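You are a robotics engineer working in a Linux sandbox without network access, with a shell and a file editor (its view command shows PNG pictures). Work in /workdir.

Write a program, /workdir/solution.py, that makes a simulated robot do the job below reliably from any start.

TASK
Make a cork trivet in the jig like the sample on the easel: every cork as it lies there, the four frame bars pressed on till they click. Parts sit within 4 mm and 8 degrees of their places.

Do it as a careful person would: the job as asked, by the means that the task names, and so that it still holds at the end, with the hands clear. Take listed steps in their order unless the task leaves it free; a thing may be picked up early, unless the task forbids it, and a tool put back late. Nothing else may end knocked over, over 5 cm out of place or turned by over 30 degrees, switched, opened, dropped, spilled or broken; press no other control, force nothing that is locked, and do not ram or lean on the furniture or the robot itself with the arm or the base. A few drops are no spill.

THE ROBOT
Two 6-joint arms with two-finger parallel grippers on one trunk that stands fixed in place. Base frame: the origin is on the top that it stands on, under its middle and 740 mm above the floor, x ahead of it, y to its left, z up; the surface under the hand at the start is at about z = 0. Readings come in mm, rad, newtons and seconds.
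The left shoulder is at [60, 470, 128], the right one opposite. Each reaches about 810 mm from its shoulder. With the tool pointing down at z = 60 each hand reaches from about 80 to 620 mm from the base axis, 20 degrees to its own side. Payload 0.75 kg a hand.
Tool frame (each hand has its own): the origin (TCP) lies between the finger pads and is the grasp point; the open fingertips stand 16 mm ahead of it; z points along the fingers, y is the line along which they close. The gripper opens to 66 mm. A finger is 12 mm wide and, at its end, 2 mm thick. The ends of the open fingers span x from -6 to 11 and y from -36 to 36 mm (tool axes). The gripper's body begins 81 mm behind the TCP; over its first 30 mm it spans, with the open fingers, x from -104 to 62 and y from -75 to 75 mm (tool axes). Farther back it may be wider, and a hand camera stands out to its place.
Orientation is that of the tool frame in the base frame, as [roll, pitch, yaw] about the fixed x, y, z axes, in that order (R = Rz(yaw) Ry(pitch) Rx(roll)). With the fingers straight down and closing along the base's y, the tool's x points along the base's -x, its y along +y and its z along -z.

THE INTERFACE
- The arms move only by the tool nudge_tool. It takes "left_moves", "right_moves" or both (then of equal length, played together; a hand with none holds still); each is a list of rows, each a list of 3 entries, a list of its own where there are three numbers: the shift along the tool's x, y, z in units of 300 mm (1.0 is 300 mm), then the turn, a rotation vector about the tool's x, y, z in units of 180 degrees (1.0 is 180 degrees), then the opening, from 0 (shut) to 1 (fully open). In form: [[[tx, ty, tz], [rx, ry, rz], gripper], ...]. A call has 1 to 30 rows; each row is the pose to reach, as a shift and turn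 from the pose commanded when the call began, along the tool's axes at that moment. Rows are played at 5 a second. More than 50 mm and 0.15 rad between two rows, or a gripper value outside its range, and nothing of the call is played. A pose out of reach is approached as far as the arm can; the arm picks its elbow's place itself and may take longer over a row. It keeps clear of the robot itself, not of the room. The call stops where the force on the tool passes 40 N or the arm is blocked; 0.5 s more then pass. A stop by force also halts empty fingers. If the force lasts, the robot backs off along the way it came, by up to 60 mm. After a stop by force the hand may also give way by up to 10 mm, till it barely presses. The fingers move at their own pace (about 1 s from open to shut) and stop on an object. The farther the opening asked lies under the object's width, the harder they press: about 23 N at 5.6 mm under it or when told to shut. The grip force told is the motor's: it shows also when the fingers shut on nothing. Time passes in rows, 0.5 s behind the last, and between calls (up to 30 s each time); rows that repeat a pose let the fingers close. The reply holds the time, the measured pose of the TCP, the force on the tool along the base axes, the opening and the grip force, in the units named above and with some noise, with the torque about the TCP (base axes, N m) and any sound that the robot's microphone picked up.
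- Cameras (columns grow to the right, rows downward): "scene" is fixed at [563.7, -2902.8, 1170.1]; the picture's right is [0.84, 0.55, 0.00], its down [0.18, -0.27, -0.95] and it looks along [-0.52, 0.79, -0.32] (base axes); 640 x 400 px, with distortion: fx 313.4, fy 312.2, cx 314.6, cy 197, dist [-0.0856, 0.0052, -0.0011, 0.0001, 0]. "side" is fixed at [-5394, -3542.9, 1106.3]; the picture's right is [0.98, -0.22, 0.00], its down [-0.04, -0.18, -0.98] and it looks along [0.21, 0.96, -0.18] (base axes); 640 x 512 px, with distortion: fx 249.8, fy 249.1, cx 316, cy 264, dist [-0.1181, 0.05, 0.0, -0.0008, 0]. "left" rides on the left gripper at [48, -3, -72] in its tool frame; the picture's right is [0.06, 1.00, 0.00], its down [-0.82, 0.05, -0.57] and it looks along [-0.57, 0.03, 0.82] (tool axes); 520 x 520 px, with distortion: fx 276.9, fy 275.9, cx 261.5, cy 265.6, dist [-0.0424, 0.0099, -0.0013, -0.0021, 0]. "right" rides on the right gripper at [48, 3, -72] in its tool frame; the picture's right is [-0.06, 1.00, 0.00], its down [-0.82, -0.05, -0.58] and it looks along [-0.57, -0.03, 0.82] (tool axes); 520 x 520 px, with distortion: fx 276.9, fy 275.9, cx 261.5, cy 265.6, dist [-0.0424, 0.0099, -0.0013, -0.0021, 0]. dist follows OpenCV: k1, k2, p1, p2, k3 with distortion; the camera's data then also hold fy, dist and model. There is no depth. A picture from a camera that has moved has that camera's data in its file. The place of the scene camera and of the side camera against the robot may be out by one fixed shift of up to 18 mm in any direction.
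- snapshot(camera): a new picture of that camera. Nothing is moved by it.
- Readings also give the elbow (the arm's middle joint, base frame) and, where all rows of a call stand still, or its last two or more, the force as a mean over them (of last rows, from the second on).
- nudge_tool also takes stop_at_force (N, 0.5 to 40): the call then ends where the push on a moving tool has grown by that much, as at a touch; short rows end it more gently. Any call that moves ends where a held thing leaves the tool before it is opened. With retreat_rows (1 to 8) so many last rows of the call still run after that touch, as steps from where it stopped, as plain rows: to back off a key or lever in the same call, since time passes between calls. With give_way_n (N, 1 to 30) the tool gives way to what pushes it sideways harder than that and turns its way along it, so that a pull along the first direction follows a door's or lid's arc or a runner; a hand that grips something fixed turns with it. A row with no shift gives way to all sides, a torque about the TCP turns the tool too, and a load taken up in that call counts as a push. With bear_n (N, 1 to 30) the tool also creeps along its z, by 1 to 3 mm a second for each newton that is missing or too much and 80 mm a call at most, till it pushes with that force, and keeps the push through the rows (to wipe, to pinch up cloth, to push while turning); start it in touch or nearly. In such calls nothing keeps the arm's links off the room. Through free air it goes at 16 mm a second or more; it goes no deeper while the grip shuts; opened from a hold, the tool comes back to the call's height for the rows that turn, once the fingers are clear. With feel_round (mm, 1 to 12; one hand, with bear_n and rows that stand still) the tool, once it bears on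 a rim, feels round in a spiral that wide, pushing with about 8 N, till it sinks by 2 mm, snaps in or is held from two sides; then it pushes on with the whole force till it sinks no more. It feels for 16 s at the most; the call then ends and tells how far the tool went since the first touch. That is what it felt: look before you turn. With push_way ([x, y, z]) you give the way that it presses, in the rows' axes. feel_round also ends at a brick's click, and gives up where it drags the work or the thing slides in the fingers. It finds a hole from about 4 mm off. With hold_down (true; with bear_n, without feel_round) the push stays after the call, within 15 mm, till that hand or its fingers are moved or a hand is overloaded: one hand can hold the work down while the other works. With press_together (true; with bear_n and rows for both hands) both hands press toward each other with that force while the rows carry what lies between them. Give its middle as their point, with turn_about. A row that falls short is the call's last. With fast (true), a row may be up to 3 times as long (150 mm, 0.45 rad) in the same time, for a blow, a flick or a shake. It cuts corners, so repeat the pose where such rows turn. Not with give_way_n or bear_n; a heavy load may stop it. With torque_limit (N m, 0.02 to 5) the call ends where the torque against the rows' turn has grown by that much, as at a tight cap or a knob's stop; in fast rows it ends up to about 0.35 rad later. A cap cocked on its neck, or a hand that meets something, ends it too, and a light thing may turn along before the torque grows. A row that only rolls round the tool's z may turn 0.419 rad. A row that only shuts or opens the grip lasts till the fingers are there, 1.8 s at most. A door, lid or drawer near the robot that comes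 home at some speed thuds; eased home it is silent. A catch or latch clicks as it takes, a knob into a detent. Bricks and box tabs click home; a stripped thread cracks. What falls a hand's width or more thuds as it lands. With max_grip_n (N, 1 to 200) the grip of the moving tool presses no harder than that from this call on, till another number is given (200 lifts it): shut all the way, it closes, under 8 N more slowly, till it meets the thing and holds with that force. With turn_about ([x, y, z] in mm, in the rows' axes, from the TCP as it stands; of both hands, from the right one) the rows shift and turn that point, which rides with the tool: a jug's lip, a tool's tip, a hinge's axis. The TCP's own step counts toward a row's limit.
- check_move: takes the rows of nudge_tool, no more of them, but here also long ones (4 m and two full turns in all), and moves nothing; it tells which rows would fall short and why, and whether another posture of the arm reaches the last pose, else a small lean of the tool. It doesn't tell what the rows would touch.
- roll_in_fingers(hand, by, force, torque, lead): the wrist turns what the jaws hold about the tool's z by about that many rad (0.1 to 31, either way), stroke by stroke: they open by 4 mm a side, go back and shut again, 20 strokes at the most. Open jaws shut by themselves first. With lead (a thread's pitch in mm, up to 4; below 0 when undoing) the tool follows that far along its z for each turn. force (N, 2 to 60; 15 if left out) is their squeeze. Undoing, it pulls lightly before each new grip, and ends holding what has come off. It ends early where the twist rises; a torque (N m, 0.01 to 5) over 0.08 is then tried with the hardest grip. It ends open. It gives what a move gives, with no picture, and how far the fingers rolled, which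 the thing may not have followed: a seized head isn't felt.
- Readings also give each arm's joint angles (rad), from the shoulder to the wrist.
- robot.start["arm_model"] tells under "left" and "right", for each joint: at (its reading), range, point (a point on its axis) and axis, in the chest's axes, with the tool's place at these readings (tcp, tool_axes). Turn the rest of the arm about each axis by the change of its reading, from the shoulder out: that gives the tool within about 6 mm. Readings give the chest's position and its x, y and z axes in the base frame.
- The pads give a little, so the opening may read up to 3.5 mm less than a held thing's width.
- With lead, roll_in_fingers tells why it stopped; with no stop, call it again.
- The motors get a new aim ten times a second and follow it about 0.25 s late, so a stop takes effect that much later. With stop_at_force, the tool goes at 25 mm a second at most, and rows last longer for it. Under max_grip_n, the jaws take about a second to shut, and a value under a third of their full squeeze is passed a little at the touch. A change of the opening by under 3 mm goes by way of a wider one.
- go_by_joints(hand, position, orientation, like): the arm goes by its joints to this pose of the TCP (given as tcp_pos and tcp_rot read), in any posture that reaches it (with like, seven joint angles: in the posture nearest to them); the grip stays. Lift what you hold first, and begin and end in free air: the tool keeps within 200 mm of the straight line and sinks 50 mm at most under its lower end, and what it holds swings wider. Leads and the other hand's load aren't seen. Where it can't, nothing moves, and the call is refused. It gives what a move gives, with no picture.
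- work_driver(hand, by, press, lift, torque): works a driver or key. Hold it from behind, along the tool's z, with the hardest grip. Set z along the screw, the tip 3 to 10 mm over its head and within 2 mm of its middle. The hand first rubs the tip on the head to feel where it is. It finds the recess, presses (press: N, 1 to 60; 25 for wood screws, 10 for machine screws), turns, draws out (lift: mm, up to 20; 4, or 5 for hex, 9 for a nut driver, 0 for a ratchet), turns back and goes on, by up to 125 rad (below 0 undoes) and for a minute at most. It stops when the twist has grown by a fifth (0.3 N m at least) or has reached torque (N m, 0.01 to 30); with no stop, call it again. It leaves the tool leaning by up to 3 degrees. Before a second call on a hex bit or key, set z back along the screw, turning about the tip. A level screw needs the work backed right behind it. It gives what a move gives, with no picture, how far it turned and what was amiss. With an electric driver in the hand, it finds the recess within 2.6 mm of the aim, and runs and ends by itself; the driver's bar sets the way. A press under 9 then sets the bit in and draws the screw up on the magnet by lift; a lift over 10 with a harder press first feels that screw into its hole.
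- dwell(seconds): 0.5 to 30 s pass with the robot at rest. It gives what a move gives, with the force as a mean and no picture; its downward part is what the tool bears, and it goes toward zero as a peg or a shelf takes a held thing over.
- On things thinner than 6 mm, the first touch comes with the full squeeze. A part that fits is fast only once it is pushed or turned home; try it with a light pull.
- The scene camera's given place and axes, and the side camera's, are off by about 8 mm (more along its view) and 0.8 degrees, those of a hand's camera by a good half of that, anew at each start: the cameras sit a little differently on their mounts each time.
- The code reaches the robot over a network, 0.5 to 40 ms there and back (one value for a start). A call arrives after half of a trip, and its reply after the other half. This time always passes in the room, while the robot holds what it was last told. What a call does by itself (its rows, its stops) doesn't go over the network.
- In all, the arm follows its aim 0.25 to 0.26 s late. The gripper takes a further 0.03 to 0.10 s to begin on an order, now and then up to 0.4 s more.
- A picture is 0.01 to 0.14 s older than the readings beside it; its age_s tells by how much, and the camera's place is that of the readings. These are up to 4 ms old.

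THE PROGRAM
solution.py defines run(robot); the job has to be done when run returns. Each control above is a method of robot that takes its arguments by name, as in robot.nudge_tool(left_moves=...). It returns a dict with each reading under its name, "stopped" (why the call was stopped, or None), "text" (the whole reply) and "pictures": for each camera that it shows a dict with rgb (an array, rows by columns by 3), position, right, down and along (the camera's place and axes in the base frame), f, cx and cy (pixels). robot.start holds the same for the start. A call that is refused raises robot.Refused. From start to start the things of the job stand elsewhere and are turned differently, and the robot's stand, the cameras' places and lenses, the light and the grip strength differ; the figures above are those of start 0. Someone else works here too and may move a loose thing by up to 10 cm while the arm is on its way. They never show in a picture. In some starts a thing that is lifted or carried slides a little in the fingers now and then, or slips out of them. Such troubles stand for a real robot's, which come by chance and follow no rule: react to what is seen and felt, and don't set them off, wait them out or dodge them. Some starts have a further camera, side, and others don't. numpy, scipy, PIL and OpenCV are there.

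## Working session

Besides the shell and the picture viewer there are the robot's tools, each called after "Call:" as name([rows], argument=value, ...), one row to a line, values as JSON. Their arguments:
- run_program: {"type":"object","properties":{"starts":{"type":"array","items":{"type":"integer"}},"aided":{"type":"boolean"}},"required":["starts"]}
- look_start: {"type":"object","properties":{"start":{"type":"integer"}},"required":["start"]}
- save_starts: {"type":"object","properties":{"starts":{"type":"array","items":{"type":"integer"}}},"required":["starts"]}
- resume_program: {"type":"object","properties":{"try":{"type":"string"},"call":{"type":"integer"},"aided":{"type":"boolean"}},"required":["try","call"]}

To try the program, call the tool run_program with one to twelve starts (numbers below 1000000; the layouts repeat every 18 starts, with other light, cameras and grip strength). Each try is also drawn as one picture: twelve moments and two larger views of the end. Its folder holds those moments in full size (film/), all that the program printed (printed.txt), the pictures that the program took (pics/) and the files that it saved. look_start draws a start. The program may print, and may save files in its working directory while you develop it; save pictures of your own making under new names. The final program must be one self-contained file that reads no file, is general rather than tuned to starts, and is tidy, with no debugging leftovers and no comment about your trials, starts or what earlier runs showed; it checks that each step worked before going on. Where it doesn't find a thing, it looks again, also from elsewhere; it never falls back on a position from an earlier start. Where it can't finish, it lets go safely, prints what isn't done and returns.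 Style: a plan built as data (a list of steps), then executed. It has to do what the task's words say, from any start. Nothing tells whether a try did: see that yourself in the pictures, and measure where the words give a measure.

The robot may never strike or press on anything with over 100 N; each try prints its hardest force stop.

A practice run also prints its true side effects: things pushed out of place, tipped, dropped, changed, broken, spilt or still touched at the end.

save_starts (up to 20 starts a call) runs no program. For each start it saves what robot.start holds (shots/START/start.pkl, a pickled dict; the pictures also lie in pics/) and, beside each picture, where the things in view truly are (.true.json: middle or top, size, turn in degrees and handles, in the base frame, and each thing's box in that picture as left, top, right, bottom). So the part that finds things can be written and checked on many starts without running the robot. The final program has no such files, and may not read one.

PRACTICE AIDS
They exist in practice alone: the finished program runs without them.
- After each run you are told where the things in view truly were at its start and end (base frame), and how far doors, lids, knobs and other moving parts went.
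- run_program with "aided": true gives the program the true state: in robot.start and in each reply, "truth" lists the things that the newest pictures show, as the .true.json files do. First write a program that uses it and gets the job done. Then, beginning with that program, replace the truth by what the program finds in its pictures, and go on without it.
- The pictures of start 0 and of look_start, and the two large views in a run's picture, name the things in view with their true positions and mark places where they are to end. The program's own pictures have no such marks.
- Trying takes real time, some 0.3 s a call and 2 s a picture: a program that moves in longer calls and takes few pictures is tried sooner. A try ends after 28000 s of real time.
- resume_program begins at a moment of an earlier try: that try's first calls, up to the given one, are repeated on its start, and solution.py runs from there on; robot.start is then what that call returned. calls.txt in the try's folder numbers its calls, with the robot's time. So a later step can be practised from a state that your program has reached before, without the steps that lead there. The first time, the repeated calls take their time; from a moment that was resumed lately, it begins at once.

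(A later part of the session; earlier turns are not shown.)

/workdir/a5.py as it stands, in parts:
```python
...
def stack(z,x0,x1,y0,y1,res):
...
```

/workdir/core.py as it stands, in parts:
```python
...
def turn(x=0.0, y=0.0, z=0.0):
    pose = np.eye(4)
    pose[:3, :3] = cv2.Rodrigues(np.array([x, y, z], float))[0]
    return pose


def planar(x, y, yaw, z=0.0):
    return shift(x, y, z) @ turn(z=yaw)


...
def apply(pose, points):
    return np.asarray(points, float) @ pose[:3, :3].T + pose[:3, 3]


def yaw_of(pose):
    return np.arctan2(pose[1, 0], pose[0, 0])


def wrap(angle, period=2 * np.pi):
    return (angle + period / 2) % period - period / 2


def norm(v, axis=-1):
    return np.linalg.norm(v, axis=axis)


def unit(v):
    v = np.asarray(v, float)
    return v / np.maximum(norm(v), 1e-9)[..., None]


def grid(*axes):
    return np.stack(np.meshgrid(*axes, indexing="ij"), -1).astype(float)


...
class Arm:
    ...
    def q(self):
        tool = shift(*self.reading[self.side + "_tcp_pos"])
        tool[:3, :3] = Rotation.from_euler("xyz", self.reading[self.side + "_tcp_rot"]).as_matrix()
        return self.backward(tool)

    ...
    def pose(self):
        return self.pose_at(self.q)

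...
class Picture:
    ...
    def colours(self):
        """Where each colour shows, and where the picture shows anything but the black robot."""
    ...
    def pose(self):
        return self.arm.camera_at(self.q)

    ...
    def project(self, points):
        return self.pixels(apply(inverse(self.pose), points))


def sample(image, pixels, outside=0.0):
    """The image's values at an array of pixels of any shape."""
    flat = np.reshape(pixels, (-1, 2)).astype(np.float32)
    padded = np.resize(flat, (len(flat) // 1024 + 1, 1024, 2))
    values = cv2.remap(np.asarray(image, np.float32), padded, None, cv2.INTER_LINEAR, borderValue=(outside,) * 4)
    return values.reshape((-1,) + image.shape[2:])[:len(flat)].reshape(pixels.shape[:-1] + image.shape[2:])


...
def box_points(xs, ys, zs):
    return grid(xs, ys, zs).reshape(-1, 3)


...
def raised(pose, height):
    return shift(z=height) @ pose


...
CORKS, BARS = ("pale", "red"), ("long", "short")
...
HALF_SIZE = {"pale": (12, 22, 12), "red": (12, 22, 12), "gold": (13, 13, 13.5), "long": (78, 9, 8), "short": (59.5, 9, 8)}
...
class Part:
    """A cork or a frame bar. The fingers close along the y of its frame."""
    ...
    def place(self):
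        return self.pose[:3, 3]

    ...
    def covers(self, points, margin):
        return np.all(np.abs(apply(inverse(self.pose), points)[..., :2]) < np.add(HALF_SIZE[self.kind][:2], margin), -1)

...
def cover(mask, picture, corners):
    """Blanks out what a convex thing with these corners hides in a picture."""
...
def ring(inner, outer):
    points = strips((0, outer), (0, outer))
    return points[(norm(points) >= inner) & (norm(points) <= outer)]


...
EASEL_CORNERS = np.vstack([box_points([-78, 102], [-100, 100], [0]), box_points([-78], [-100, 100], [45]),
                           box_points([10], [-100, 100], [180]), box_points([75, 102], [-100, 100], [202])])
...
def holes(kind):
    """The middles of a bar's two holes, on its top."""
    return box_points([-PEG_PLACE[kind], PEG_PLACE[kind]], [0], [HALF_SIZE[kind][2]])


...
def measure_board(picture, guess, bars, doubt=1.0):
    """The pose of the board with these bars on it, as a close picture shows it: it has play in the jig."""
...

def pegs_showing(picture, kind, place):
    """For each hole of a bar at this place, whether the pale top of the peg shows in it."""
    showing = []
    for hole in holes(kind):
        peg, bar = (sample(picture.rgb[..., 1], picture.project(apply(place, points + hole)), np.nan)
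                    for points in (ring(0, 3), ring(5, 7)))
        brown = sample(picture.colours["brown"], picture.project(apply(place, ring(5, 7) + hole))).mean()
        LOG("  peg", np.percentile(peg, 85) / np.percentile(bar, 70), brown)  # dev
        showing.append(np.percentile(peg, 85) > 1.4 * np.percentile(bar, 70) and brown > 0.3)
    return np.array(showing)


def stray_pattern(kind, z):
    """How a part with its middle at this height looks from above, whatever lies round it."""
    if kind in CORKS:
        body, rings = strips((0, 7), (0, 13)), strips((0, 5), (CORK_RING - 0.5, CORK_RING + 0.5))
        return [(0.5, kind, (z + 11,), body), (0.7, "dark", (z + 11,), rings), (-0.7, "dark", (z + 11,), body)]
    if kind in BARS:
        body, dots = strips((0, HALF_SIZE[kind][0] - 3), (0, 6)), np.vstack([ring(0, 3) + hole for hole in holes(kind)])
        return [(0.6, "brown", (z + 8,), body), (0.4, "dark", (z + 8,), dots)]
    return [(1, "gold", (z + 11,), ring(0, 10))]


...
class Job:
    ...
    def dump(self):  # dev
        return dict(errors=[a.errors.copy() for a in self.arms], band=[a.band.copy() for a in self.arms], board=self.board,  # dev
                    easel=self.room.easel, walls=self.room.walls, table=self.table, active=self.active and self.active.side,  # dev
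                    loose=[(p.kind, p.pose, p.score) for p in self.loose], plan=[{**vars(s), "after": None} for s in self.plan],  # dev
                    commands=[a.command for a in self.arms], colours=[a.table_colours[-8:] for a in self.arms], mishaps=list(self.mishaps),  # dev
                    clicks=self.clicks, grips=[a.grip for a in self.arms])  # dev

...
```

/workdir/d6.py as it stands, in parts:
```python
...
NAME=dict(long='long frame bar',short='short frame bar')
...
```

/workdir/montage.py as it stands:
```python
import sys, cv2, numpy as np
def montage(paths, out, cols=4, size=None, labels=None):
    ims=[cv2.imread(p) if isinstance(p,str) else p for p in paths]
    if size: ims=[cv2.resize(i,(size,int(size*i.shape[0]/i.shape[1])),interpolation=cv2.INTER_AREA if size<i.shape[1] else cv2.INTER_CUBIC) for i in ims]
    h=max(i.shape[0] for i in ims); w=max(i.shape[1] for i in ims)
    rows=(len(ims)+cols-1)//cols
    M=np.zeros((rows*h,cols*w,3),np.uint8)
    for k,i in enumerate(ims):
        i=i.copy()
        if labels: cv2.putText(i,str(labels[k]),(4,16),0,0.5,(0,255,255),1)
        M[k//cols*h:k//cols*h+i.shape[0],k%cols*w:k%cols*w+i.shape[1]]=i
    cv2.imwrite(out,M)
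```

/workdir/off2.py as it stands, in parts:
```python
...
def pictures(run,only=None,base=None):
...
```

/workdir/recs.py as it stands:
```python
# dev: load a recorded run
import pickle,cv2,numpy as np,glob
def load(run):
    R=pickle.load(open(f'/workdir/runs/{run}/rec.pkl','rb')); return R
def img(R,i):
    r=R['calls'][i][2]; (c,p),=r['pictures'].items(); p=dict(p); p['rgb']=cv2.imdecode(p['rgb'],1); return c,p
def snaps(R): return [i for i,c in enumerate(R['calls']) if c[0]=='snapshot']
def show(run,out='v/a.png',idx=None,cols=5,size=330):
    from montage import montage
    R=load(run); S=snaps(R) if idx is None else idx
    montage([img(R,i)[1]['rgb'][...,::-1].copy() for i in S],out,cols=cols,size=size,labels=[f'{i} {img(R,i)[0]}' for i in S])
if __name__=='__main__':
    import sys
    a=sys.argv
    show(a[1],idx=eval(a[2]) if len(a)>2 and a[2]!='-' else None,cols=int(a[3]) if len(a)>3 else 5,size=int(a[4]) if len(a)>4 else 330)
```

```bash
cd /workdir && grep -nE "peg |STEP setting|board" runs/023_start2/log.txt | sed -n '/STEP setting/,$p' | head -32 | cut -d: -f2- | cut -c1-120
```

```text
[314 424s] STEP setting the left bar on its pegs short
[327 449s]   board 18 0 [-0.   -0.38 -0.32  0.    0.   -0.  ] [ 0.03 10.19]
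[330 451s]   board 9 0 [ 0.    0.79  0.03  0.    0.   -0.  ] [ 0.01 11.05]
[335 457s]   board 12 0 [-0.   -1.07 -0.37  0.    0.    0.  ] [0.   7.94]
[338 460s]   board 7 0 [ 0.    0.59  0.03  0.    0.   -0.  ] [ 0.01 10.18]
[353 474s]   board 17 36 [ 2.77 -0.76  1.39  0.   -0.   -0.  ] [ 3.34 14.26]
[353 474s]   peg 0.95 0.81
[353 474s]   peg 0.97 0.84
[355 476s]   board 43 33 [-0.94  0.02 -0.56  0.    0.   -0.  ] [ 8.24 14.61]
[355 476s]   peg nan 0.00
[355 476s]   peg 1.88 0.88
[357 480s]   board 83 35 [-0.6  -0.23  0.11  0.   -0.    0.  ] [11.43 15.78]
[357 480s]   peg 1.65 0.08
[357 480s]   peg 2.06 1.00
[360 486s]   board 32 38 [-1.48 -0.13 -0.3   0.    0.   -0.  ] [11.32 13.03]
[360 486s]   peg 1.62 0.00
[360 486s]   peg 2.01 1.00
[372 510s]   board 70 0 [ 0.19 -0.56  0.46 -0.   -0.   -0.  ] [9.14 9.28]
[372 510s]   board 70 0 [ 0.19 -0.56  0.46 -0.   -0.   -0.  ] [9.14 9.28]
[372 510s]   board 105 0 [ 0.47 -0.85 -0.06 -0.   -0.    0.  ] [14.53  8.56]
[372 510s]   board 70 0 [ 0.19 -0.56  0.46 -0.   -0.   -0.  ] [9.14 9.28]
[372 510s]   board 70 0 [ 0.19 -0.56  0.46 -0.   -0.   -0.  ] [9.14 9.28]
[372 510s]   board 70 0 [ 0.19 -0.56  0.46 -0.   -0.   -0.  ] [9.14 9.28]
[372 510s]   board 70 0 [ 0.19 -0.56  0.46 -0.   -0.   -0.  ] [9.14 9.28]
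[372 510s]   board 105 0 [ 0.47 -0.85 -0.06 -0.   -0.    0.  ] [14.53  8.56]
[372 510s]   board 70 0 [ 0.19 -0.56  0.46 -0.   -0.   -0.  ] [9.14 9.28]
[372 510s]   board 70 0 [ 0.19 -0.56  0.46 -0.   -0.   -0.  ] [9.14 9.28]
[372 510s]   board 70 0 [ 0.19 -0.56  0.46 -0.   -0.   -0.  ] [9.14 9.28]
[372 510s]   board 70 0 [ 0.19 -0.56  0.46 -0.   -0.   -0.  ] [9.14 9.28]
[372 510s]   board 105 0 [ 0.47 -0.85 -0.06 -0.   -0.    0.  ] [14.53  8.56]
[372 510s]   board 70 0 [ 0.19 -0.56  0.46 -0.   -0.   -0.  ] [9.14 9.28]
[372 510s]   board 70 0 [ 0.19 -0.56  0.46 -0.   -0.   -0.  ] [9.14 9.28]
```

```bash
cd /workdir && cat > w5.py <<'E'
from off2 import *
from montage import montage
R,arms,P=pictures('023_start2',only={327,338,353,355,357,360,372})
ims=[];lab=[]
for i,p in P.items():
    im=np.clip(p.rgb,0,255).astype(np.uint8)[...,::-1].copy()
    n=p.notes.get('seated')
    if n and n['kind']=='short':
        for h in C.holes('short'):
            u=p.project(C.apply(n['guess'],h)); cv2.circle(im,tuple(u.astype(int).tolist()),10,(0,255,0),1)
            v=C.sample(p.rgb,p.project(C.apply(n['guess'],C.ring(5,7)+h))); print(i,u,np.median(v,0),p.brightness)
    ims.append(im); lab.append(str(i))
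montage(ims[:6],'v/a.png',cols=3,size=460,labels=lab)
E
python w5.py; sed -n '/^\[327 /,/^\[353 /p' runs/023_start2/log.txt | grep -v settle | cut -c1-160
```

```text
353 [272.74 114.99] [102.5   70.72  53.42] 137.56857
353 [261.8  225.39] [142.78  93.51  66.63] 137.56857
355 [263.94  13.87] [182.98 137.27 107.57] 162.66638
355 [280.57 177.78] [170.78 113.92  82.13] 162.66638
357 [201.38 114.22] [169.98 121.96  94.72] 184.67938
357 [344.75 103.62] [104.73  68.06  48.65] 184.67938
360 [348.86  92.94] [179.65 135.53 105.93] 147.09544
360 [209.06 124.36] [154.24 102.09  73.63] 147.09544
[327 449s]   measure short 1 [0.9  0.97  nan 0.25 1.   1.  ] [-0.39 -0.04  0.07 -0.01  0.    0.  ]
[327 449s]   board 18 0 [-0.   -0.38 -0.32  0.    0.   -0.  ] [ 0.03 10.19]
[330 451s]   measure short 1 [0.9 1.  nan 1.  1.  1. ] [-0.25 -0.02 -0.01 -0.    0.    0.  ]
[330 451s]   board 9 0 [ 0.    0.79  0.03  0.    0.   -0.  ] [ 0.01 11.05]
[332 454s]   down [ 1.06 -1.02 14.04] [-1.0, -2.4, 10.8]
[335 457s]   measure short 1 [0.88 0.97  nan 0.17 1.   1.  ] [-0.23  0.05  0.05 -0.   -0.    0.  ]
[335 457s]   board 12 0 [-0.   -1.07 -0.37  0.    0.    0.  ] [0.   7.94]
[338 460s]   measure short 1 [0.95 1.    nan 1.   1.   1.  ] [-0.26  0.04  0.07 -0.   -0.    0.  ]
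[338 460s]   board 7 0 [ 0.    0.59  0.03  0.    0.   -0.  ] [ 0.01 10.18]
[346 468s]   down [-0.23 -0.19 11.81] [-1.2, -2.6, 7.4]
[348 469s]   measure short 1 [0.85 1.    nan 0.67 0.96 1.  ] [-0.66 -0.04  0.3  -0.    0.    0.  ]
[348 469s]   bar at [-0.31 -0.55  9.84  0.    0.   -0.  ] 9.89
[353 474s]   board 17 36 [ 2.77 -0.76  1.39  0.   -0.   -0.  ] [ 3.34 14.26]
```

View /workdir/v/a.png

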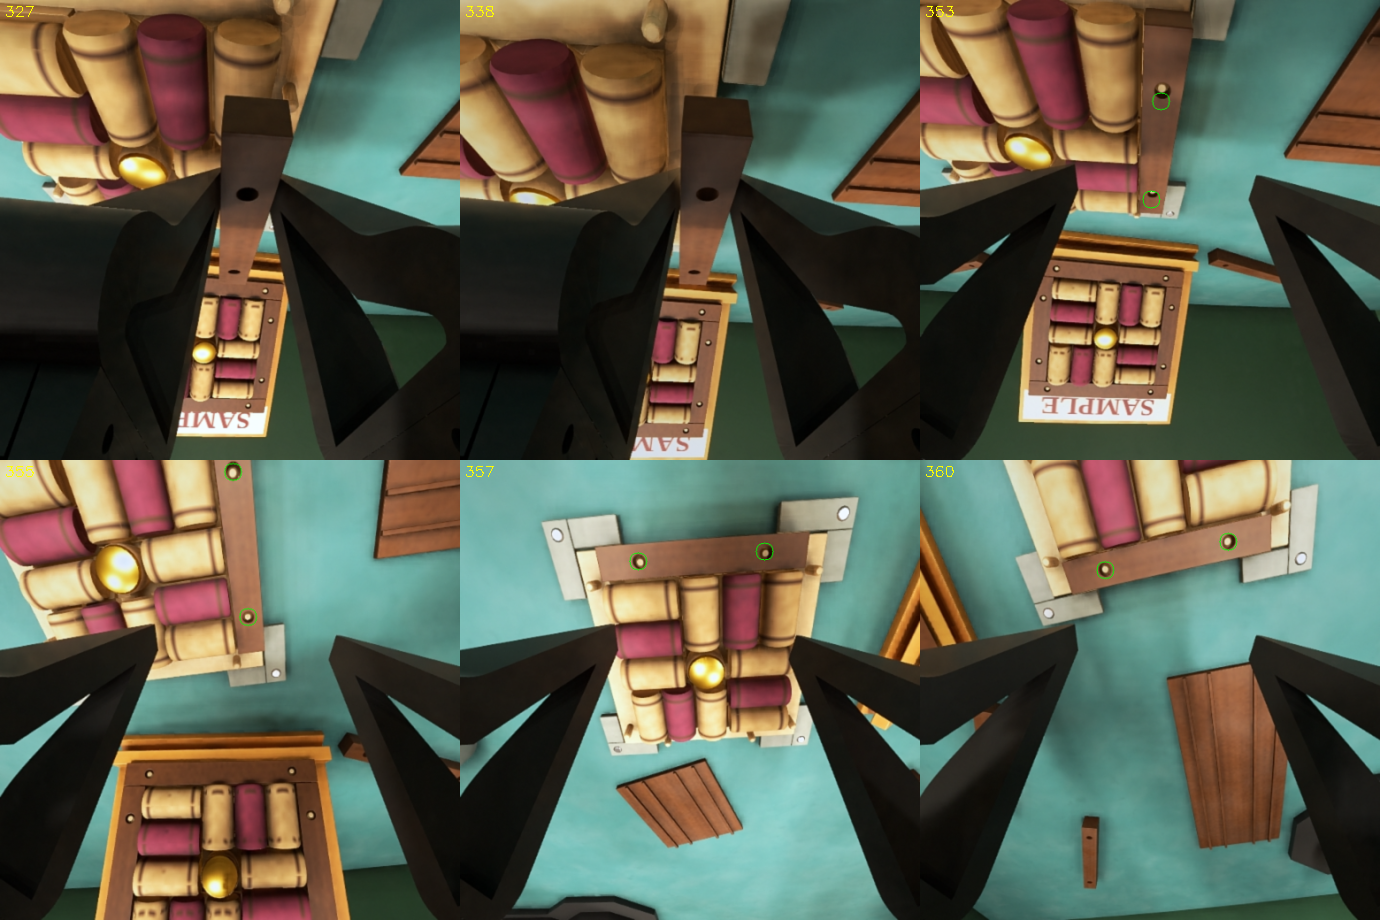

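```bash
cd /workdir && cat > w6.py <<'E'
# dev: labelled patches of peg holes -> pegs.pkl
from off2 import *
import glob
out=[]
for d in sorted(glob.glob('runs/023*')+glob.glob('runs/021_start*')+glob.glob('runs/020_start*')+['runs/022_start5']):
    try: R=load(d[5:])
    except Exception: continue
    st=[n for n in R['notes'] if n['tag']=='state']; idx=sorted({n['call'] for n in R['notes'] if n['tag']=='seated'})
    barcalls={n['call'] for n in R['notes'] if n['tag']=='seated' and n['kind'] in C.BARS}
    idx=[i for k,i in enumerate(idx) if (i in barcalls or k%3==0) and R['calls'][i][0]=='snapshot']
    plan=[s for s in st[1]['plan'] if s['action']=='put' and s['kind'] in C.BARS]; B=st[1]['board']; del R
    R,arms,P=pictures(d[5:],only=set(idx))
    for i,p in P.items():
        done={s['name'] for s in [n for n in st if n['call']<=i][-1]['plan'] if s['done']}
        for s in plan:
            pl=B@s['place']; T=[t for t in p.truth if 'bar' in t['name'] and np.linalg.norm((pl[:3,3]-t['centre'])[:2])<7]
            lab=bool(T and T[0]['centre'][2]<19.5)
            if not T and s['name'] in done: continue
            bars=[C.Part(o['kind'],o['place']) for o in plan if o['name'] in done or o is s]
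            p.arm.load=None; place=C.measure_board(p,B,bars)@s['place']
            g=C.grid(np.arange(-14,14.1,.5),np.arange(-12,12.1,.5),[0])[:,:,0]
            for k,h in enumerate(C.holes(s['kind'])):
                px=p.project(C.apply(place,g+h)); patch=C.sample(p.rgb,px,np.nan)
                if np.isfinite(patch[28,24]).all() and C.sample(p.colours['seen'],px)[28,24]>0.5: out.append((d[5:],i,s['name'],k,lab,bool(T),patch.astype(np.float16),p.brightness))
    print(d,len(out),flush=True); del R,P
pickle.dump(out,open('pegs.pkl','wb'))
E
python w6.py 2>&1 | tail -3; cat > w7.py <<'E'
import pickle,numpy as np,cv2,warnings; warnings.simplefilter('ignore')
import core as C
D=pickle.load(open('pegs.pkl','rb')); print(len(D),sum(d[4] for d in D),sum(d[5] and not d[4] for d in D))
spots=C.box_points(np.arange(-4,4.1,1),np.arange(-2,2.1,1),[0])
def at(patch,pts): return C.sample(patch.astype(np.float32),(pts[...,1::-1]+[12,14])*2,np.nan)
S=[]
for d in D:
    peg,bar=(at(d[6],spots[:,None]+r) for r in (C.ring(0,1.5),C.ring(5,7)))
    g=np.median(bar[...,1]/bar[...,0],1); ratio=np.median(peg[...,1],1)/np.percentile(bar[...,1],90,axis=1); even=np.percentile(bar[...,1],10,axis=1)/np.percentile(bar[...,1],90,axis=1)
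    sc=np.nan_to_num(ratio*(even>0.5)); k=sc.argmax(); S.append((sc[k],g[k],even[k]))
S=np.array(S); L=np.array([d[4] for d in D])
for n,m in (('pos',L),('neg',~L)): print(n,[np.nanpercentile(S[m][:,c],[1,5,20,50,80,95,99,100]).round(2).tolist() for c in range(3)])
for t in (1.2,1.3,1.4): ok=(S[:,0]>t)&(S[:,1]<0.8); print(t,ok[L].mean(),ok[~L].sum())
def mont(ix): return np.hstack([cv2.resize(np.nan_to_num(D[i][6].astype(np.float32)).clip(0,255).astype(np.uint8)[...,::-1],(74,86)) for i in ix])
o=np.argsort(S[:,0]); pos=[i for i in o if L[i]]; neg=[i for i in o[::-1] if not L[i]]
cv2.imwrite('v/a.png',np.vstack([mont(pos[:18]),mont(pos[18:36]),mont(pos[36:54]),mont(neg[:18]),mont(neg[18:36])]))
print(S[pos[:54:6],0].round(2),S[neg[:18]].T.round(2))
E
python w7.py
```

```text
runs/023_start2 587
runs/023_start6 615
runs/023_start7 647
647 147 4
pos [[0.95, 1.51, 1.78, 1.96, 2.16, 2.33, 2.48, 2.52], [0.57, 0.6, 0.63, 0.65, 0.68, 0.71, 0.73, 0.75], [0.52, 0.62, 0.72, 0.84, 0.91, 0.94, 0.96, 0.97]]
neg [[0.0, 0.0, 0.92, 1.01, 1.12, 1.33, 1.47, 1.61], [0.7, 0.74, 0.82, 0.91, 1.01, 1.55, 1.62, 1.63], [0.33, 0.5, 0.52, 0.58, 0.72, 0.83, 0.89, 0.97]]
1.2 0.9591836734693877 0
1.3 0.9591836734693877 0
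1.4 0.9591836734693877 0
[0.   1.45 1.63 1.7  1.73 1.78 1.83 1.84 1.86] [[1.61 1.59 1.58 1.48 1.47 1.47 1.47 1.46 1.44 1.43 1.41 1.39 1.37 1.37
  1.36 1.36 1.36 1.36]
 [1.56 1.49 1.56 1.55 1.57 1.53 1.57 1.55 1.55 1.55 1.55 1.57 1.52 1.63
  1.58 1.62 1.54 1.55]
 [0.84 0.86 0.75 0.67 0.77 0.79 0.72 0.68 0.73 0.68 0.67 0.79 0.77 0.72
  0.72 0.69 0.71 0.52]]
```

View /workdir/v/a.png

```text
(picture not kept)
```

```bash
cd /workdir && python - <<'E'
import re
t=open('src/p7_closeups.py').read()
a=t.index('def pegs_showing'); b=t.index('def stray_pattern')
t=t[:a]+'''def pegs_showing(picture, kind, place):
    """For each hole of a bar at about this place, whether the pale top of a peg shows in the brown."""
    spots = holes(kind)[:, None, None] + box_points(range(-6, 7), range(-2, 3), [0])[:, None]
    peg, bar = (sample(picture.rgb + 1, picture.project(apply(place, spots + points)), np.nan)
                for points in (ring(0, 1.5), ring(5, 7)))
    dim, bright = np.percentile(bar[..., 1], [10, 90], axis=-1)
    brown = np.median(bar[..., 1] / bar[..., 0], axis=-1) < 0.8
    return np.any(brown & (dim > 0.5 * bright) & (np.median(peg[..., 1], axis=-1) > 1.35 * bright), axis=1)


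'''+t[b:]
open('src/p7_closeups.py','w').write(t)
E
python build.py && cat > w8.py <<'E'
import pickle,numpy as np,warnings; warnings.simplefilter('ignore')
import core as C
D=pickle.load(open('pegs.pkl','rb'))
class P:
    def __init__(s,d): s.rgb=d[6].astype(np.float32)
    def project(s,pts): return ((pts-C.holes('short')[0])[...,1::-1]+[12,14])*2
r=np.array([C.pegs_showing(P(d),'short',np.eye(4))[0] for d in D]); L=np.array([d[4] for d in D]); print(r[L].mean(),r[~L].sum())
E
python w8.py; cat > w9.py <<'E'
# dev: fallen-bar events -> fallen/*.pkl
from off2 import *
import glob,os
os.makedirs('fallen',exist_ok=True); NAME=dict(long='long frame bar',short='short frame bar')
for d in sorted(glob.glob('runs/023*')):
    R=load(d[5:]); N=[n for n in R['notes'] if n['tag'] in('dlook','dhover','dnear','dheld')]; del R
    R,arms,P=pictures(d[5:],only={n['call'] for n in N}); ev={}; cur=None
    for n in N:
        p=P[n['call']]; p.arm.robot=None; p.arm.reading=None; p.arm.load=None
        if n['tag']=='dlook':
            cur=ev.setdefault(n['event'],dict(n,pics=[],dhover=[],dnear=[],dheld=[])); cur['pics'].append(p)
        else: cur[n['tag']].append(p)
    for k,e in ev.items():
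        T=[t for p in e['pics'] for t in p.truth if t['name']==NAME[e['kind']] and t['centre'][2]<70 and all(np.linalg.norm(q[:3,3]-t['centre'])>5 for _,q in e['known']) and np.linalg.norm((e['point']-t['centre'])[:2])<110]
        e['truth']=T[0] if T else None
        if T: e['yaw']=np.radians(T[0]['yaw']+90*(e['kind']=='short'))
        pickle.dump(e,open(f'fallen/{d[14:]}_{k[0][0]}{k[1]}.pkl','wb'))
    del R,P
E
python w9.py; ls fallen | wc -l; du -sh fallen; cat > x1.py <<'E'
from off2 import *
from montage import montage
import glob,sys
ims=[];lab=[]
for f in sorted(glob.glob('fallen/*.pkl')):
    e=pickle.load(open(f,'rb')); t=e['truth']; c=np.array(t['centre'],float) if t else e['point']+[0,0,15]
    p=e['pics'][1]; g=C.grid(np.arange(-110,110,1.),np.arange(-110,110,1.),[0])[:,:,0]
    ims.append(C.sample(p.rgb,p.project(g+c)).clip(0,255).astype(np.uint8)[::-1,::-1,::-1].copy()); lab.append(f[7:-4]+(f" z{t['centre'][2]:.0f} t{t['tilt']}" if t else ' ?'))
montage(ims,'v/a.png',cols=8,size=200,labels=lab)
E
python x1.py
```

```text
0.9659863945578231 0
39
872M	fallen
```

View /workdir/v/a.png

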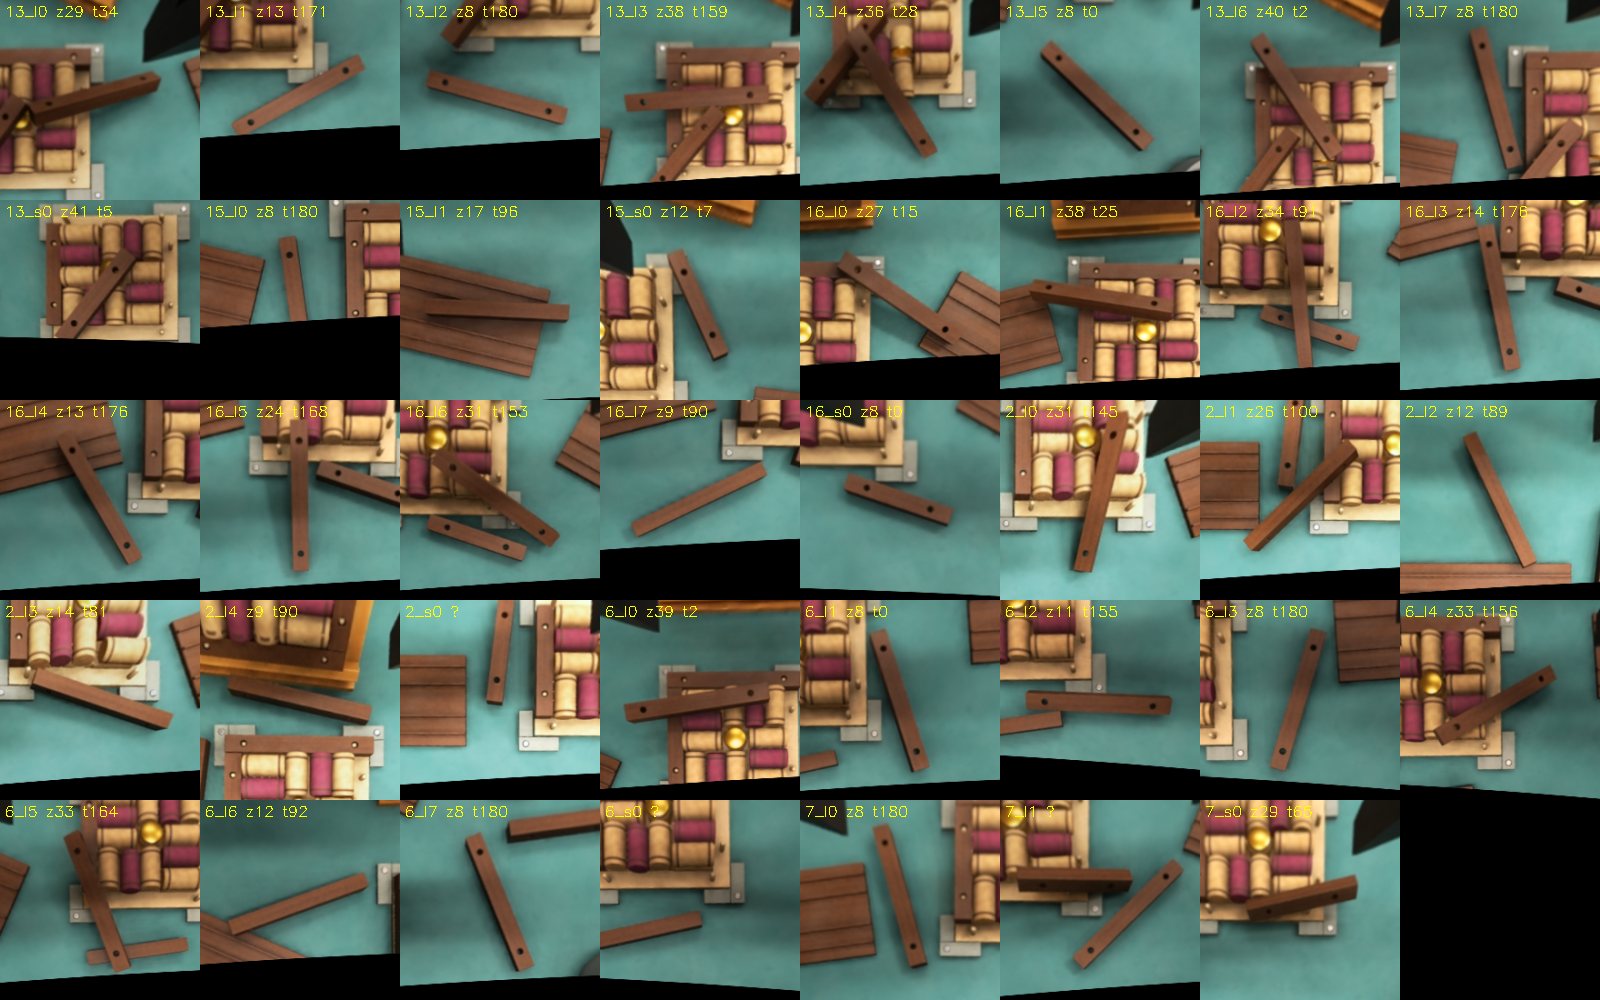

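```bash
cd /workdir && cat > x2.py <<'E'
from off2 import *
from core import *
import glob,sys,time
def layers(picture,hidden):
    red,green,blue=np.moveaxis(picture.rgb+5,-1,0)
    g,b=green/red,blue/green
    brown=np.clip(np.min([(0.82-g)/0.08,(g-0.42)/0.06,(0.97-b)/0.07,(b-0.45)/0.06],axis=0),0,1)
    seen=picture.colours['seen'].copy(); cover(seen,picture,hidden)
    return np.dstack([np.log(red),3*np.log(g)+np.log(b),brown,seen]).astype(np.float32)
def likeness(views,half,G,parts=False):
    axis=np.c_[np.cos(G[:,3])*np.cos(G[:,4]),np.sin(G[:,3])*np.cos(G[:,4]),np.sin(G[:,4])]
    al=np.r_[-half-7,-half+1,np.linspace(-half+7,half-7,7),half-1,half+7]; ac=np.array([-14,-11,-7,-4,4,7,11,14.])
    u,v=np.moveaxis(grid(al/half,ac/14).reshape(-1,2),-1,0)
    W=np.array([(1+a*u)*(1+b*v)/4 for a in(-1,1) for b in(-1,1)]).T.astype(np.float32)
    tot=0;wt=0
    for p,L in views:
        across=unit(np.cross(axis,p.pose[:3,3]-G[:,:3]))
        px=p.project(np.stack([G[:,:3]+a*half*axis+b*14*across for a in(-1,1) for b in(-1,1)],1)).astype(np.float32)
        S=sample(L,W@px).reshape(len(G),len(al),len(ac),4)
        def step(a,b): return np.minimum(np.abs(a-b)[...,:2].sum(-1)/K,1)
        M=S[:,2:-2]; seen=M[...,3].min(-1); brown=M[:,:,2:6,2].mean(-1)
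        sides=np.minimum(*[(step(M[:,:,i],M[:,:,i+2*d])+step(M[:,:,i+d],M[:,:,i+3*d]))/2 for i,d in((0,1),(7,-1))])
        ends=step(S[:,[0,-1],3:5],S[:,[2,-3],3:5]).mean(-1)*S[:,[1,-2],3:5,2].mean(-1); es=S[:,[0,-1],3,3]
        rough=step(M[:,1:,3:5],M[:,:-1,3:5]).mean(-1)
        f=np.c_[brown*(0.3+0.7*sides)-0.25*np.c_[rough,rough[:,-1:]],ends]; w=np.c_[seen,es]
        tot=tot+f*w; wt=wt+w
    f=tot/np.maximum(wt,2)
    if parts: return f
    return 0.7*f[:,:7].mean(1)+0.15*f[:,7:].sum(1)
K=0.35
def find(views,half,centre,known,reach=130,N=40000,seed=0):
    rng=np.random.default_rng(seed)
    G=rng.uniform([centre[0]-reach,centre[1]-reach,8,0,-0.5],[centre[0]+reach,centre[1]+reach,44,np.pi,0.5],(N,5))
    for spread in (0,1,0.8,0.6,0.45,0.3,0.2,0.15):
        if spread:
            D=rng.normal(size=(len(G),20,5))*[16,4,6,0.07,0.12]*spread; D[:,0]=0; c,s=np.cos(G[:,3:4]),np.sin(G[:,3:4])
            D[...,2]+=D[...,0]*np.sin(G[:,4:5]); D[...,0],D[...,1]=D[...,0]*c-D[...,1]*s,D[...,0]*s+D[...,1]*c
            G=(G[:,None]+D).reshape(-1,5)
        G[:,4]=np.clip(G[:,4],*np.multiply.outer([-1,1],np.maximum(G[:,2]-6,0)/half)); G[:,2]=np.maximum(G[:,2],7)
        sc=np.concatenate([likeness(views,half,g) for g in np.array_split(G,len(G)//2000+1)])
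        for k in known: sc-=k.covers(G[:,:3],3)*(np.abs(wrap(G[:,3]-yaw_of(k.pose),np.pi))<0.15)*(np.abs(G[:,2]-k.place[2])<10)
        o=np.argsort(-sc)
        if spread: o=np.arange(len(G)//20)*20+sc.reshape(-1,20).argmax(1); o=o[np.argsort(-sc[o])][:max(len(o)//2,10)]
        else: o=o[:400]
        G,sc=G[o],sc[o]
    return G,sc
if __name__=='__main__':
  for f in sorted(glob.glob('fallen/*.pkl'))[int(sys.argv[1])::2]:
    e=pickle.load(open(f,'rb')); t=e['truth']; half=HALF_SIZE[e['kind']][0]
    views=[(p,layers(p,apply(e['easel'],EASEL_CORNERS))) for p in e['pics']]; known=[Part(k,q) for k,q in e['known'] if k in BARS]
    t0=time.time(); G,sc=find(views,half,e['point'],known); g=G[0]; dt=time.time()-t0
    ax=np.array([np.cos(g[3])*np.cos(g[4]),np.sin(g[3])*np.cos(g[4]),np.sin(g[4])]); me=Part(e['kind'],planar(*g[:2],g[3],g[2]))
    G2,sc2=find(views,half,e['point'],known+[me,Part(e['kind'],raised(me.pose,12)),Part(e['kind'],raised(me.pose,-12))],N=15000)
    s=''
    if t: d=apply(turn(z=-e['yaw']),g[:3]-t['centre']); s=f"z{t['centre'][2]:.0f} t{t['tilt']} err {d.round(0)} {wrap(g[3]-e['yaw'],np.pi):.2f}"
    print(f[7:-4],f'{sc[0]:.2f} p{g[4]:.2f}',s,f'| next {sc2[0]:.2f} d{norm(G2[0,:2]-g[:2]):.0f} {dt:.1f}s',flush=True)
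E
(OMP_NUM_THREADS=1 python x2.py 0 > v/o0.txt 2>&1 &) ; OMP_NUM_THREADS=1 python x2.py 1 > v/o1.txt 2>&1; sleep 8; sort v/o0.txt v/o1.txt
```

```text
                         ~~~~^^^^^^^^^^^^^^^^^^^^^^^^^^^^^
                         ~~~~^^^^^^^^^^^^^^^^^^^^^^^^^^^^^
                       ~~~~~~~~^^^^^^^^^^^^^^
                       ~~~~~~~~^^^^^^^^^^^^^^
         ~~~~~~~~~~~~~~~~~~~~~~~~~~~~~~~~~~~~~~~~~~~~~~^~~~~~~~~~~~~~~~~~~~~~~~~~~
         ~~~~~~~~~~~~~~~~~~~~~~~~~~~~~~~~~~~~~~~~~~~~~~^~~~~~~~~~~~~~~~~~~~~~~~~~~
    ends=step(S[:,[0,-1],3:5],S[:,[2,-3],3:5]).mean(-1)*S[:,[1,-2],3:5,2].mean(-1); es=S[:,[0,-1],3,3]
    ends=step(S[:,[0,-1],3:5],S[:,[2,-3],3:5]).mean(-1)*S[:,[1,-2],3:5,2].mean(-1); es=S[:,[0,-1],3,3]
    sc=np.concatenate([likeness(views,half,g) for g in np.array_split(G,len(G)//2000+1)])
    sc=np.concatenate([likeness(views,half,g) for g in np.array_split(G,len(G)//2000+1)])
    t0=time.time(); G,sc=find(views,half,e['point'],known); g=G[0]; dt=time.time()-t0
    t0=time.time(); G,sc=find(views,half,e['point'],known); g=G[0]; dt=time.time()-t0
  File "/workdir/x2.py", line 23, in likeness
  File "/workdir/x2.py", line 23, in likeness
  File "/workdir/x2.py", line 40, in find
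  File "/workdir/x2.py", line 40, in find
  File "/workdir/x2.py", line 51, in <module>
  File "/workdir/x2.py", line 51, in <module>
Traceback (most recent call last):
Traceback (most recent call last):
ValueError: operands could not be broadcast together with shapes (1905,2) (2,1905) 
ValueError: operands could not be broadcast together with shapes (1905,2) (2,1905) 
```

```bash
cd /workdir && python - <<'E'
t=open('x2.py').read()
t=t.replace("ends=step(S[:,[0,-1],3:5],S[:,[2,-3],3:5]).mean(-1)*S[:,[1,-2],3:5,2].mean(-1); es=S[:,[0,-1],3,3]","ends=step(S[:,[0,-1],3:5],S[:,[2,-3],3:5]).mean(-1)*S[...,2][:,[1,-2],3:5].mean(-1); es=S[...,3,3][:,[0,-1]]")
open('x2.py','w').write(t)
E
cat > x2.sh <<'E'
export OMP_NUM_THREADS=1
python ${1:-x2.py} 0 > v/o0.txt 2>&1 & python ${1:-x2.py} 1 > v/o1.txt 2>&1; wait
if grep -q Traceback v/o0.txt; then tail -5 v/o0.txt; else sort v/o0.txt v/o1.txt | sed 's/\. / /g; s/  */ /g'; fi
E
bash x2.sh
```

```text
13_l0 0.89 p0.24 z29 t34 err [ 2 5 -2.] -0.01 | next 0.76 d156 1.5s
13_l1 0.96 p-0.05 z13 t171 err [-1 4 -3.] 0.02 | next 0.74 d130 1.4s
13_l2 0.90 p0.03 z8 t180 err [ 3 -0 1.] -0.00 | next 0.73 d118 1.1s
13_l3 0.92 p-0.00 z38 t159 err [-0 1 0.] -0.01 | next 0.76 d46 1.0s
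13_l4 0.88 p0.41 z36 t28 err [1 3 2.] 0.01 | next 0.74 d75 1.0s
13_l5 0.90 p0.01 z8 t0 err [-4 -0 -1.] 0.01 | next 0.76 d176 1.0s
13_l6 0.87 p-0.07 z40 t2 err [3 1 0.] 0.01 | next 0.79 d79 1.4s
13_l7 0.79 p-0.00 z8 t180 err [-0 -4 -0.] 0.01 | next 0.67 d135 1.1s
13_s0 0.91 p-0.09 z41 t5 err [ 1 -5 3.] -0.01 | next 0.71 d7 1.1s
15_l0 0.96 p0.06 z8 t180 err [-12 3 3.] -0.00 | next 0.75 d167 1.2s
15_l1 0.89 p-0.06 z17 t96 err [ -3 -13 0.] 0.01 | next 0.74 d2 1.0s
15_s0 0.93 p0.07 z12 t7 err [ 5 -5 1.] 0.00 | next 0.78 d163 1.1s
16_l0 0.92 p0.11 z27 t15 err [-5 1 3.] -0.03 | next 0.72 d119 1.0s
16_l1 0.88 p-0.07 z38 t25 err [-3 1 -1.] 0.00 | next 0.66 d140 1.0s
16_l2 0.91 p0.23 z34 t91 err [ 0 -0 1.] -0.01 | next 0.70 d5 1.2s
16_l3 0.90 p0.11 z14 t176 err [1 0 0.] -0.01 | next 0.76 d115 1.0s
16_l4 0.93 p0.10 z13 t176 err [0 0 1.] 0.00 | next 0.73 d127 1.1s
16_l5 0.93 p-0.22 z24 t168 err [-1 0 2.] -0.01 | next 0.73 d64 1.4s
16_l6 0.89 p0.34 z31 t153 err [-5 1 2.] -0.01 | next 0.72 d9 1.2s
16_l7 0.91 p0.03 z9 t90 err [-0 -0 -1.] -0.01 | next 0.72 d159 1.3s
16_s0 0.94 p-0.02 z8 t0 err [ 2 1 -1.] -0.01 | next 0.77 d157 1.4s
2_l0 0.92 p-0.19 z31 t145 err [-2 -1 1.] -0.05 | next 0.73 d10 1.1s
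2_l1 0.94 p-0.22 z26 t100 err [-0 1 0.] -0.00 | next 0.77 d58 1.1s
2_l2 0.86 p-0.07 z12 t89 err [-1 0 4.] 0.00 | next 0.70 d142 1.2s
2_l3 0.93 p0.08 z14 t81 err [ 1 -1 4.] 0.01 | next 0.56 d154 1.4s
2_l4 0.79 p0.16 z9 t90 err [-15 51 18.] 0.23 | next 0.61 d92 1.3s
2_s0 0.91 p0.03 | next 0.69 d105 1.3s
6_l0 0.88 p-0.05 z39 t2 err [-3 -5 4.] 0.00 | next 0.74 d54 1.1s
6_l1 0.88 p-0.02 z8 t0 err [-3 1 -1.] 0.01 | next 0.63 d143 1.5s
6_l2 0.96 p0.05 z11 t155 err [-1 5 -1.] 0.01 | next 0.67 d91 1.5s
6_l3 0.94 p0.02 z8 t180 err [-2 1 -0.] 0.01 | next 0.60 d107 1.4s
6_l4 0.93 p0.29 z33 t156 err [-2 -3 -4.] 0.01 | next 0.73 d7 1.5s
6_l5 0.92 p0.08 z33 t164 err [-5 3 -2.] 0.00 | next 0.72 d80 1.1s
6_l6 0.93 p0.01 z12 t92 err [-3 -5 4.] 0.02 | next 0.69 d75 1.5s
6_l7 0.90 p0.04 z8 t180 err [-4 2 1.] 0.02 | next 0.64 d128 1.4s
6_s0 0.93 p0.03 | next 0.63 d95 1.2s
7_l0 0.91 p-0.01 z8 t180 err [-3 2 -1.] -0.02 | next 0.68 d169 1.1s
7_l1 0.95 p0.04 | next 0.76 d49 1.3s
7_s0 0.91 p-0.19 z29 t65 err [-0 -1 -6.] -0.34 | next 0.74 d6 1.2s
```

```bash
cd /workdir && cat > x3.py <<'E'
from x2 import *
from montage import montage
ims=[];lab=[]
for n in '13_l0 13_l5 15_l0 15_s0 16_l3 16_s0 7_l1 2_l2 15_l1 13_l7'.split():
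    e=pickle.load(open(f'fallen/{n}.pkl','rb')); half=HALF_SIZE[e['kind']][0]
    views=[(p,layers(p,apply(e['easel'],EASEL_CORNERS))) for p in e['pics']]; known=[Part(k,q) for k,q in e['known'] if k in BARS]
    G,sc=find(views,half,e['point'],known); g=G[0]; me=Part(e['kind'],planar(*g[:2],g[3],g[2]))
    G2,sc2=find(views,half,e['point'],known+[me,Part(e['kind'],raised(me.pose,12)),Part(e['kind'],raised(me.pose,-12))],N=15000)
    p=e['pics'][1]; gg=C.grid(np.arange(-110,110,.7),np.arange(-110,110,.7),[0])[:,:,0]; h=G2[0]
    im=C.sample(p.rgb,p.project(gg+h[:3])).clip(0,255).astype(np.uint8)[...,::-1].copy()
    for a in np.linspace(-half,half,9): cv2.circle(im,(int(157+a*np.sin(h[3])/.7),int(157+a*np.cos(h[3])/.7)),2,(0,255,255),-1)
    ims.append(im); lab.append(f'{n} {sc2[0]:.2f} z{h[2]:.0f} p{h[4]:.2f}'); print(n,likeness(views,half,G[:1],1)[0],likeness(views,half,G2[:1],1)[0])
montage(ims,'v/a.png',cols=5,size=300,labels=lab)
E
python x3.py
```

```text
13_l0 [0.86 0.92 0.9  0.9  0.73 0.83 0.8  1.   1.  ] [0.68 0.48 0.58 0.83 0.74 0.65 0.67 1.   1.  ]
13_l5 [0.92 0.93 0.95 0.94 0.9  0.89 0.88 0.79 0.95] [0.36 0.71 0.56 0.63 0.74 0.8  0.88 0.94 0.98]
15_l0 [0.96 0.95 0.95 0.95 0.92 0.93 0.94 1.   1.  ] [0.88 0.58 0.82 0.86 0.7  0.65 0.36 1.   0.74]
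15_s0 [0.88 0.85 0.97 0.95 0.9  0.85 0.88 1.   1.  ] [0.67 0.69 0.78 0.64 0.62 0.71 0.65 1.   1.  ]
16_l3 [0.95 0.94 0.87 0.9  0.89 0.79 0.86 1.   0.85] [0.47 0.64 0.71 0.87 0.87 0.84 0.55 0.75 1.  ]
16_s0 [0.91 0.87 0.97 0.94 0.89 0.9  0.9  1.   1.  ] [0.68 0.68 0.71 0.67 0.69 0.58 0.66 0.99 1.  ]
7_l1 [0.93 0.95 0.92 0.95 0.94 0.95 0.96 1.   0.95] [-0.    0.05  0.95  0.94  0.9   0.93  0.96  0.9   0.98]
2_l2 [0.82 0.87 0.87 0.88 0.82 0.8  0.79 0.83 1.  ] [0.6  0.68 0.64 0.7  0.67 0.68 0.74 1.   0.53]
15_l1 [0.84 0.93 0.88 0.9  0.9  0.85 0.84 1.   0.86] [0.9  0.83 0.68 0.59 0.66 0.73 0.61 1.   0.59]
13_l7 [0.84 0.91 0.94 0.94 0.9  0.96 0.96 0.   1.  ] [0.52 0.62 0.66 0.65 0.72 0.67 0.61 1.   0.53]
```

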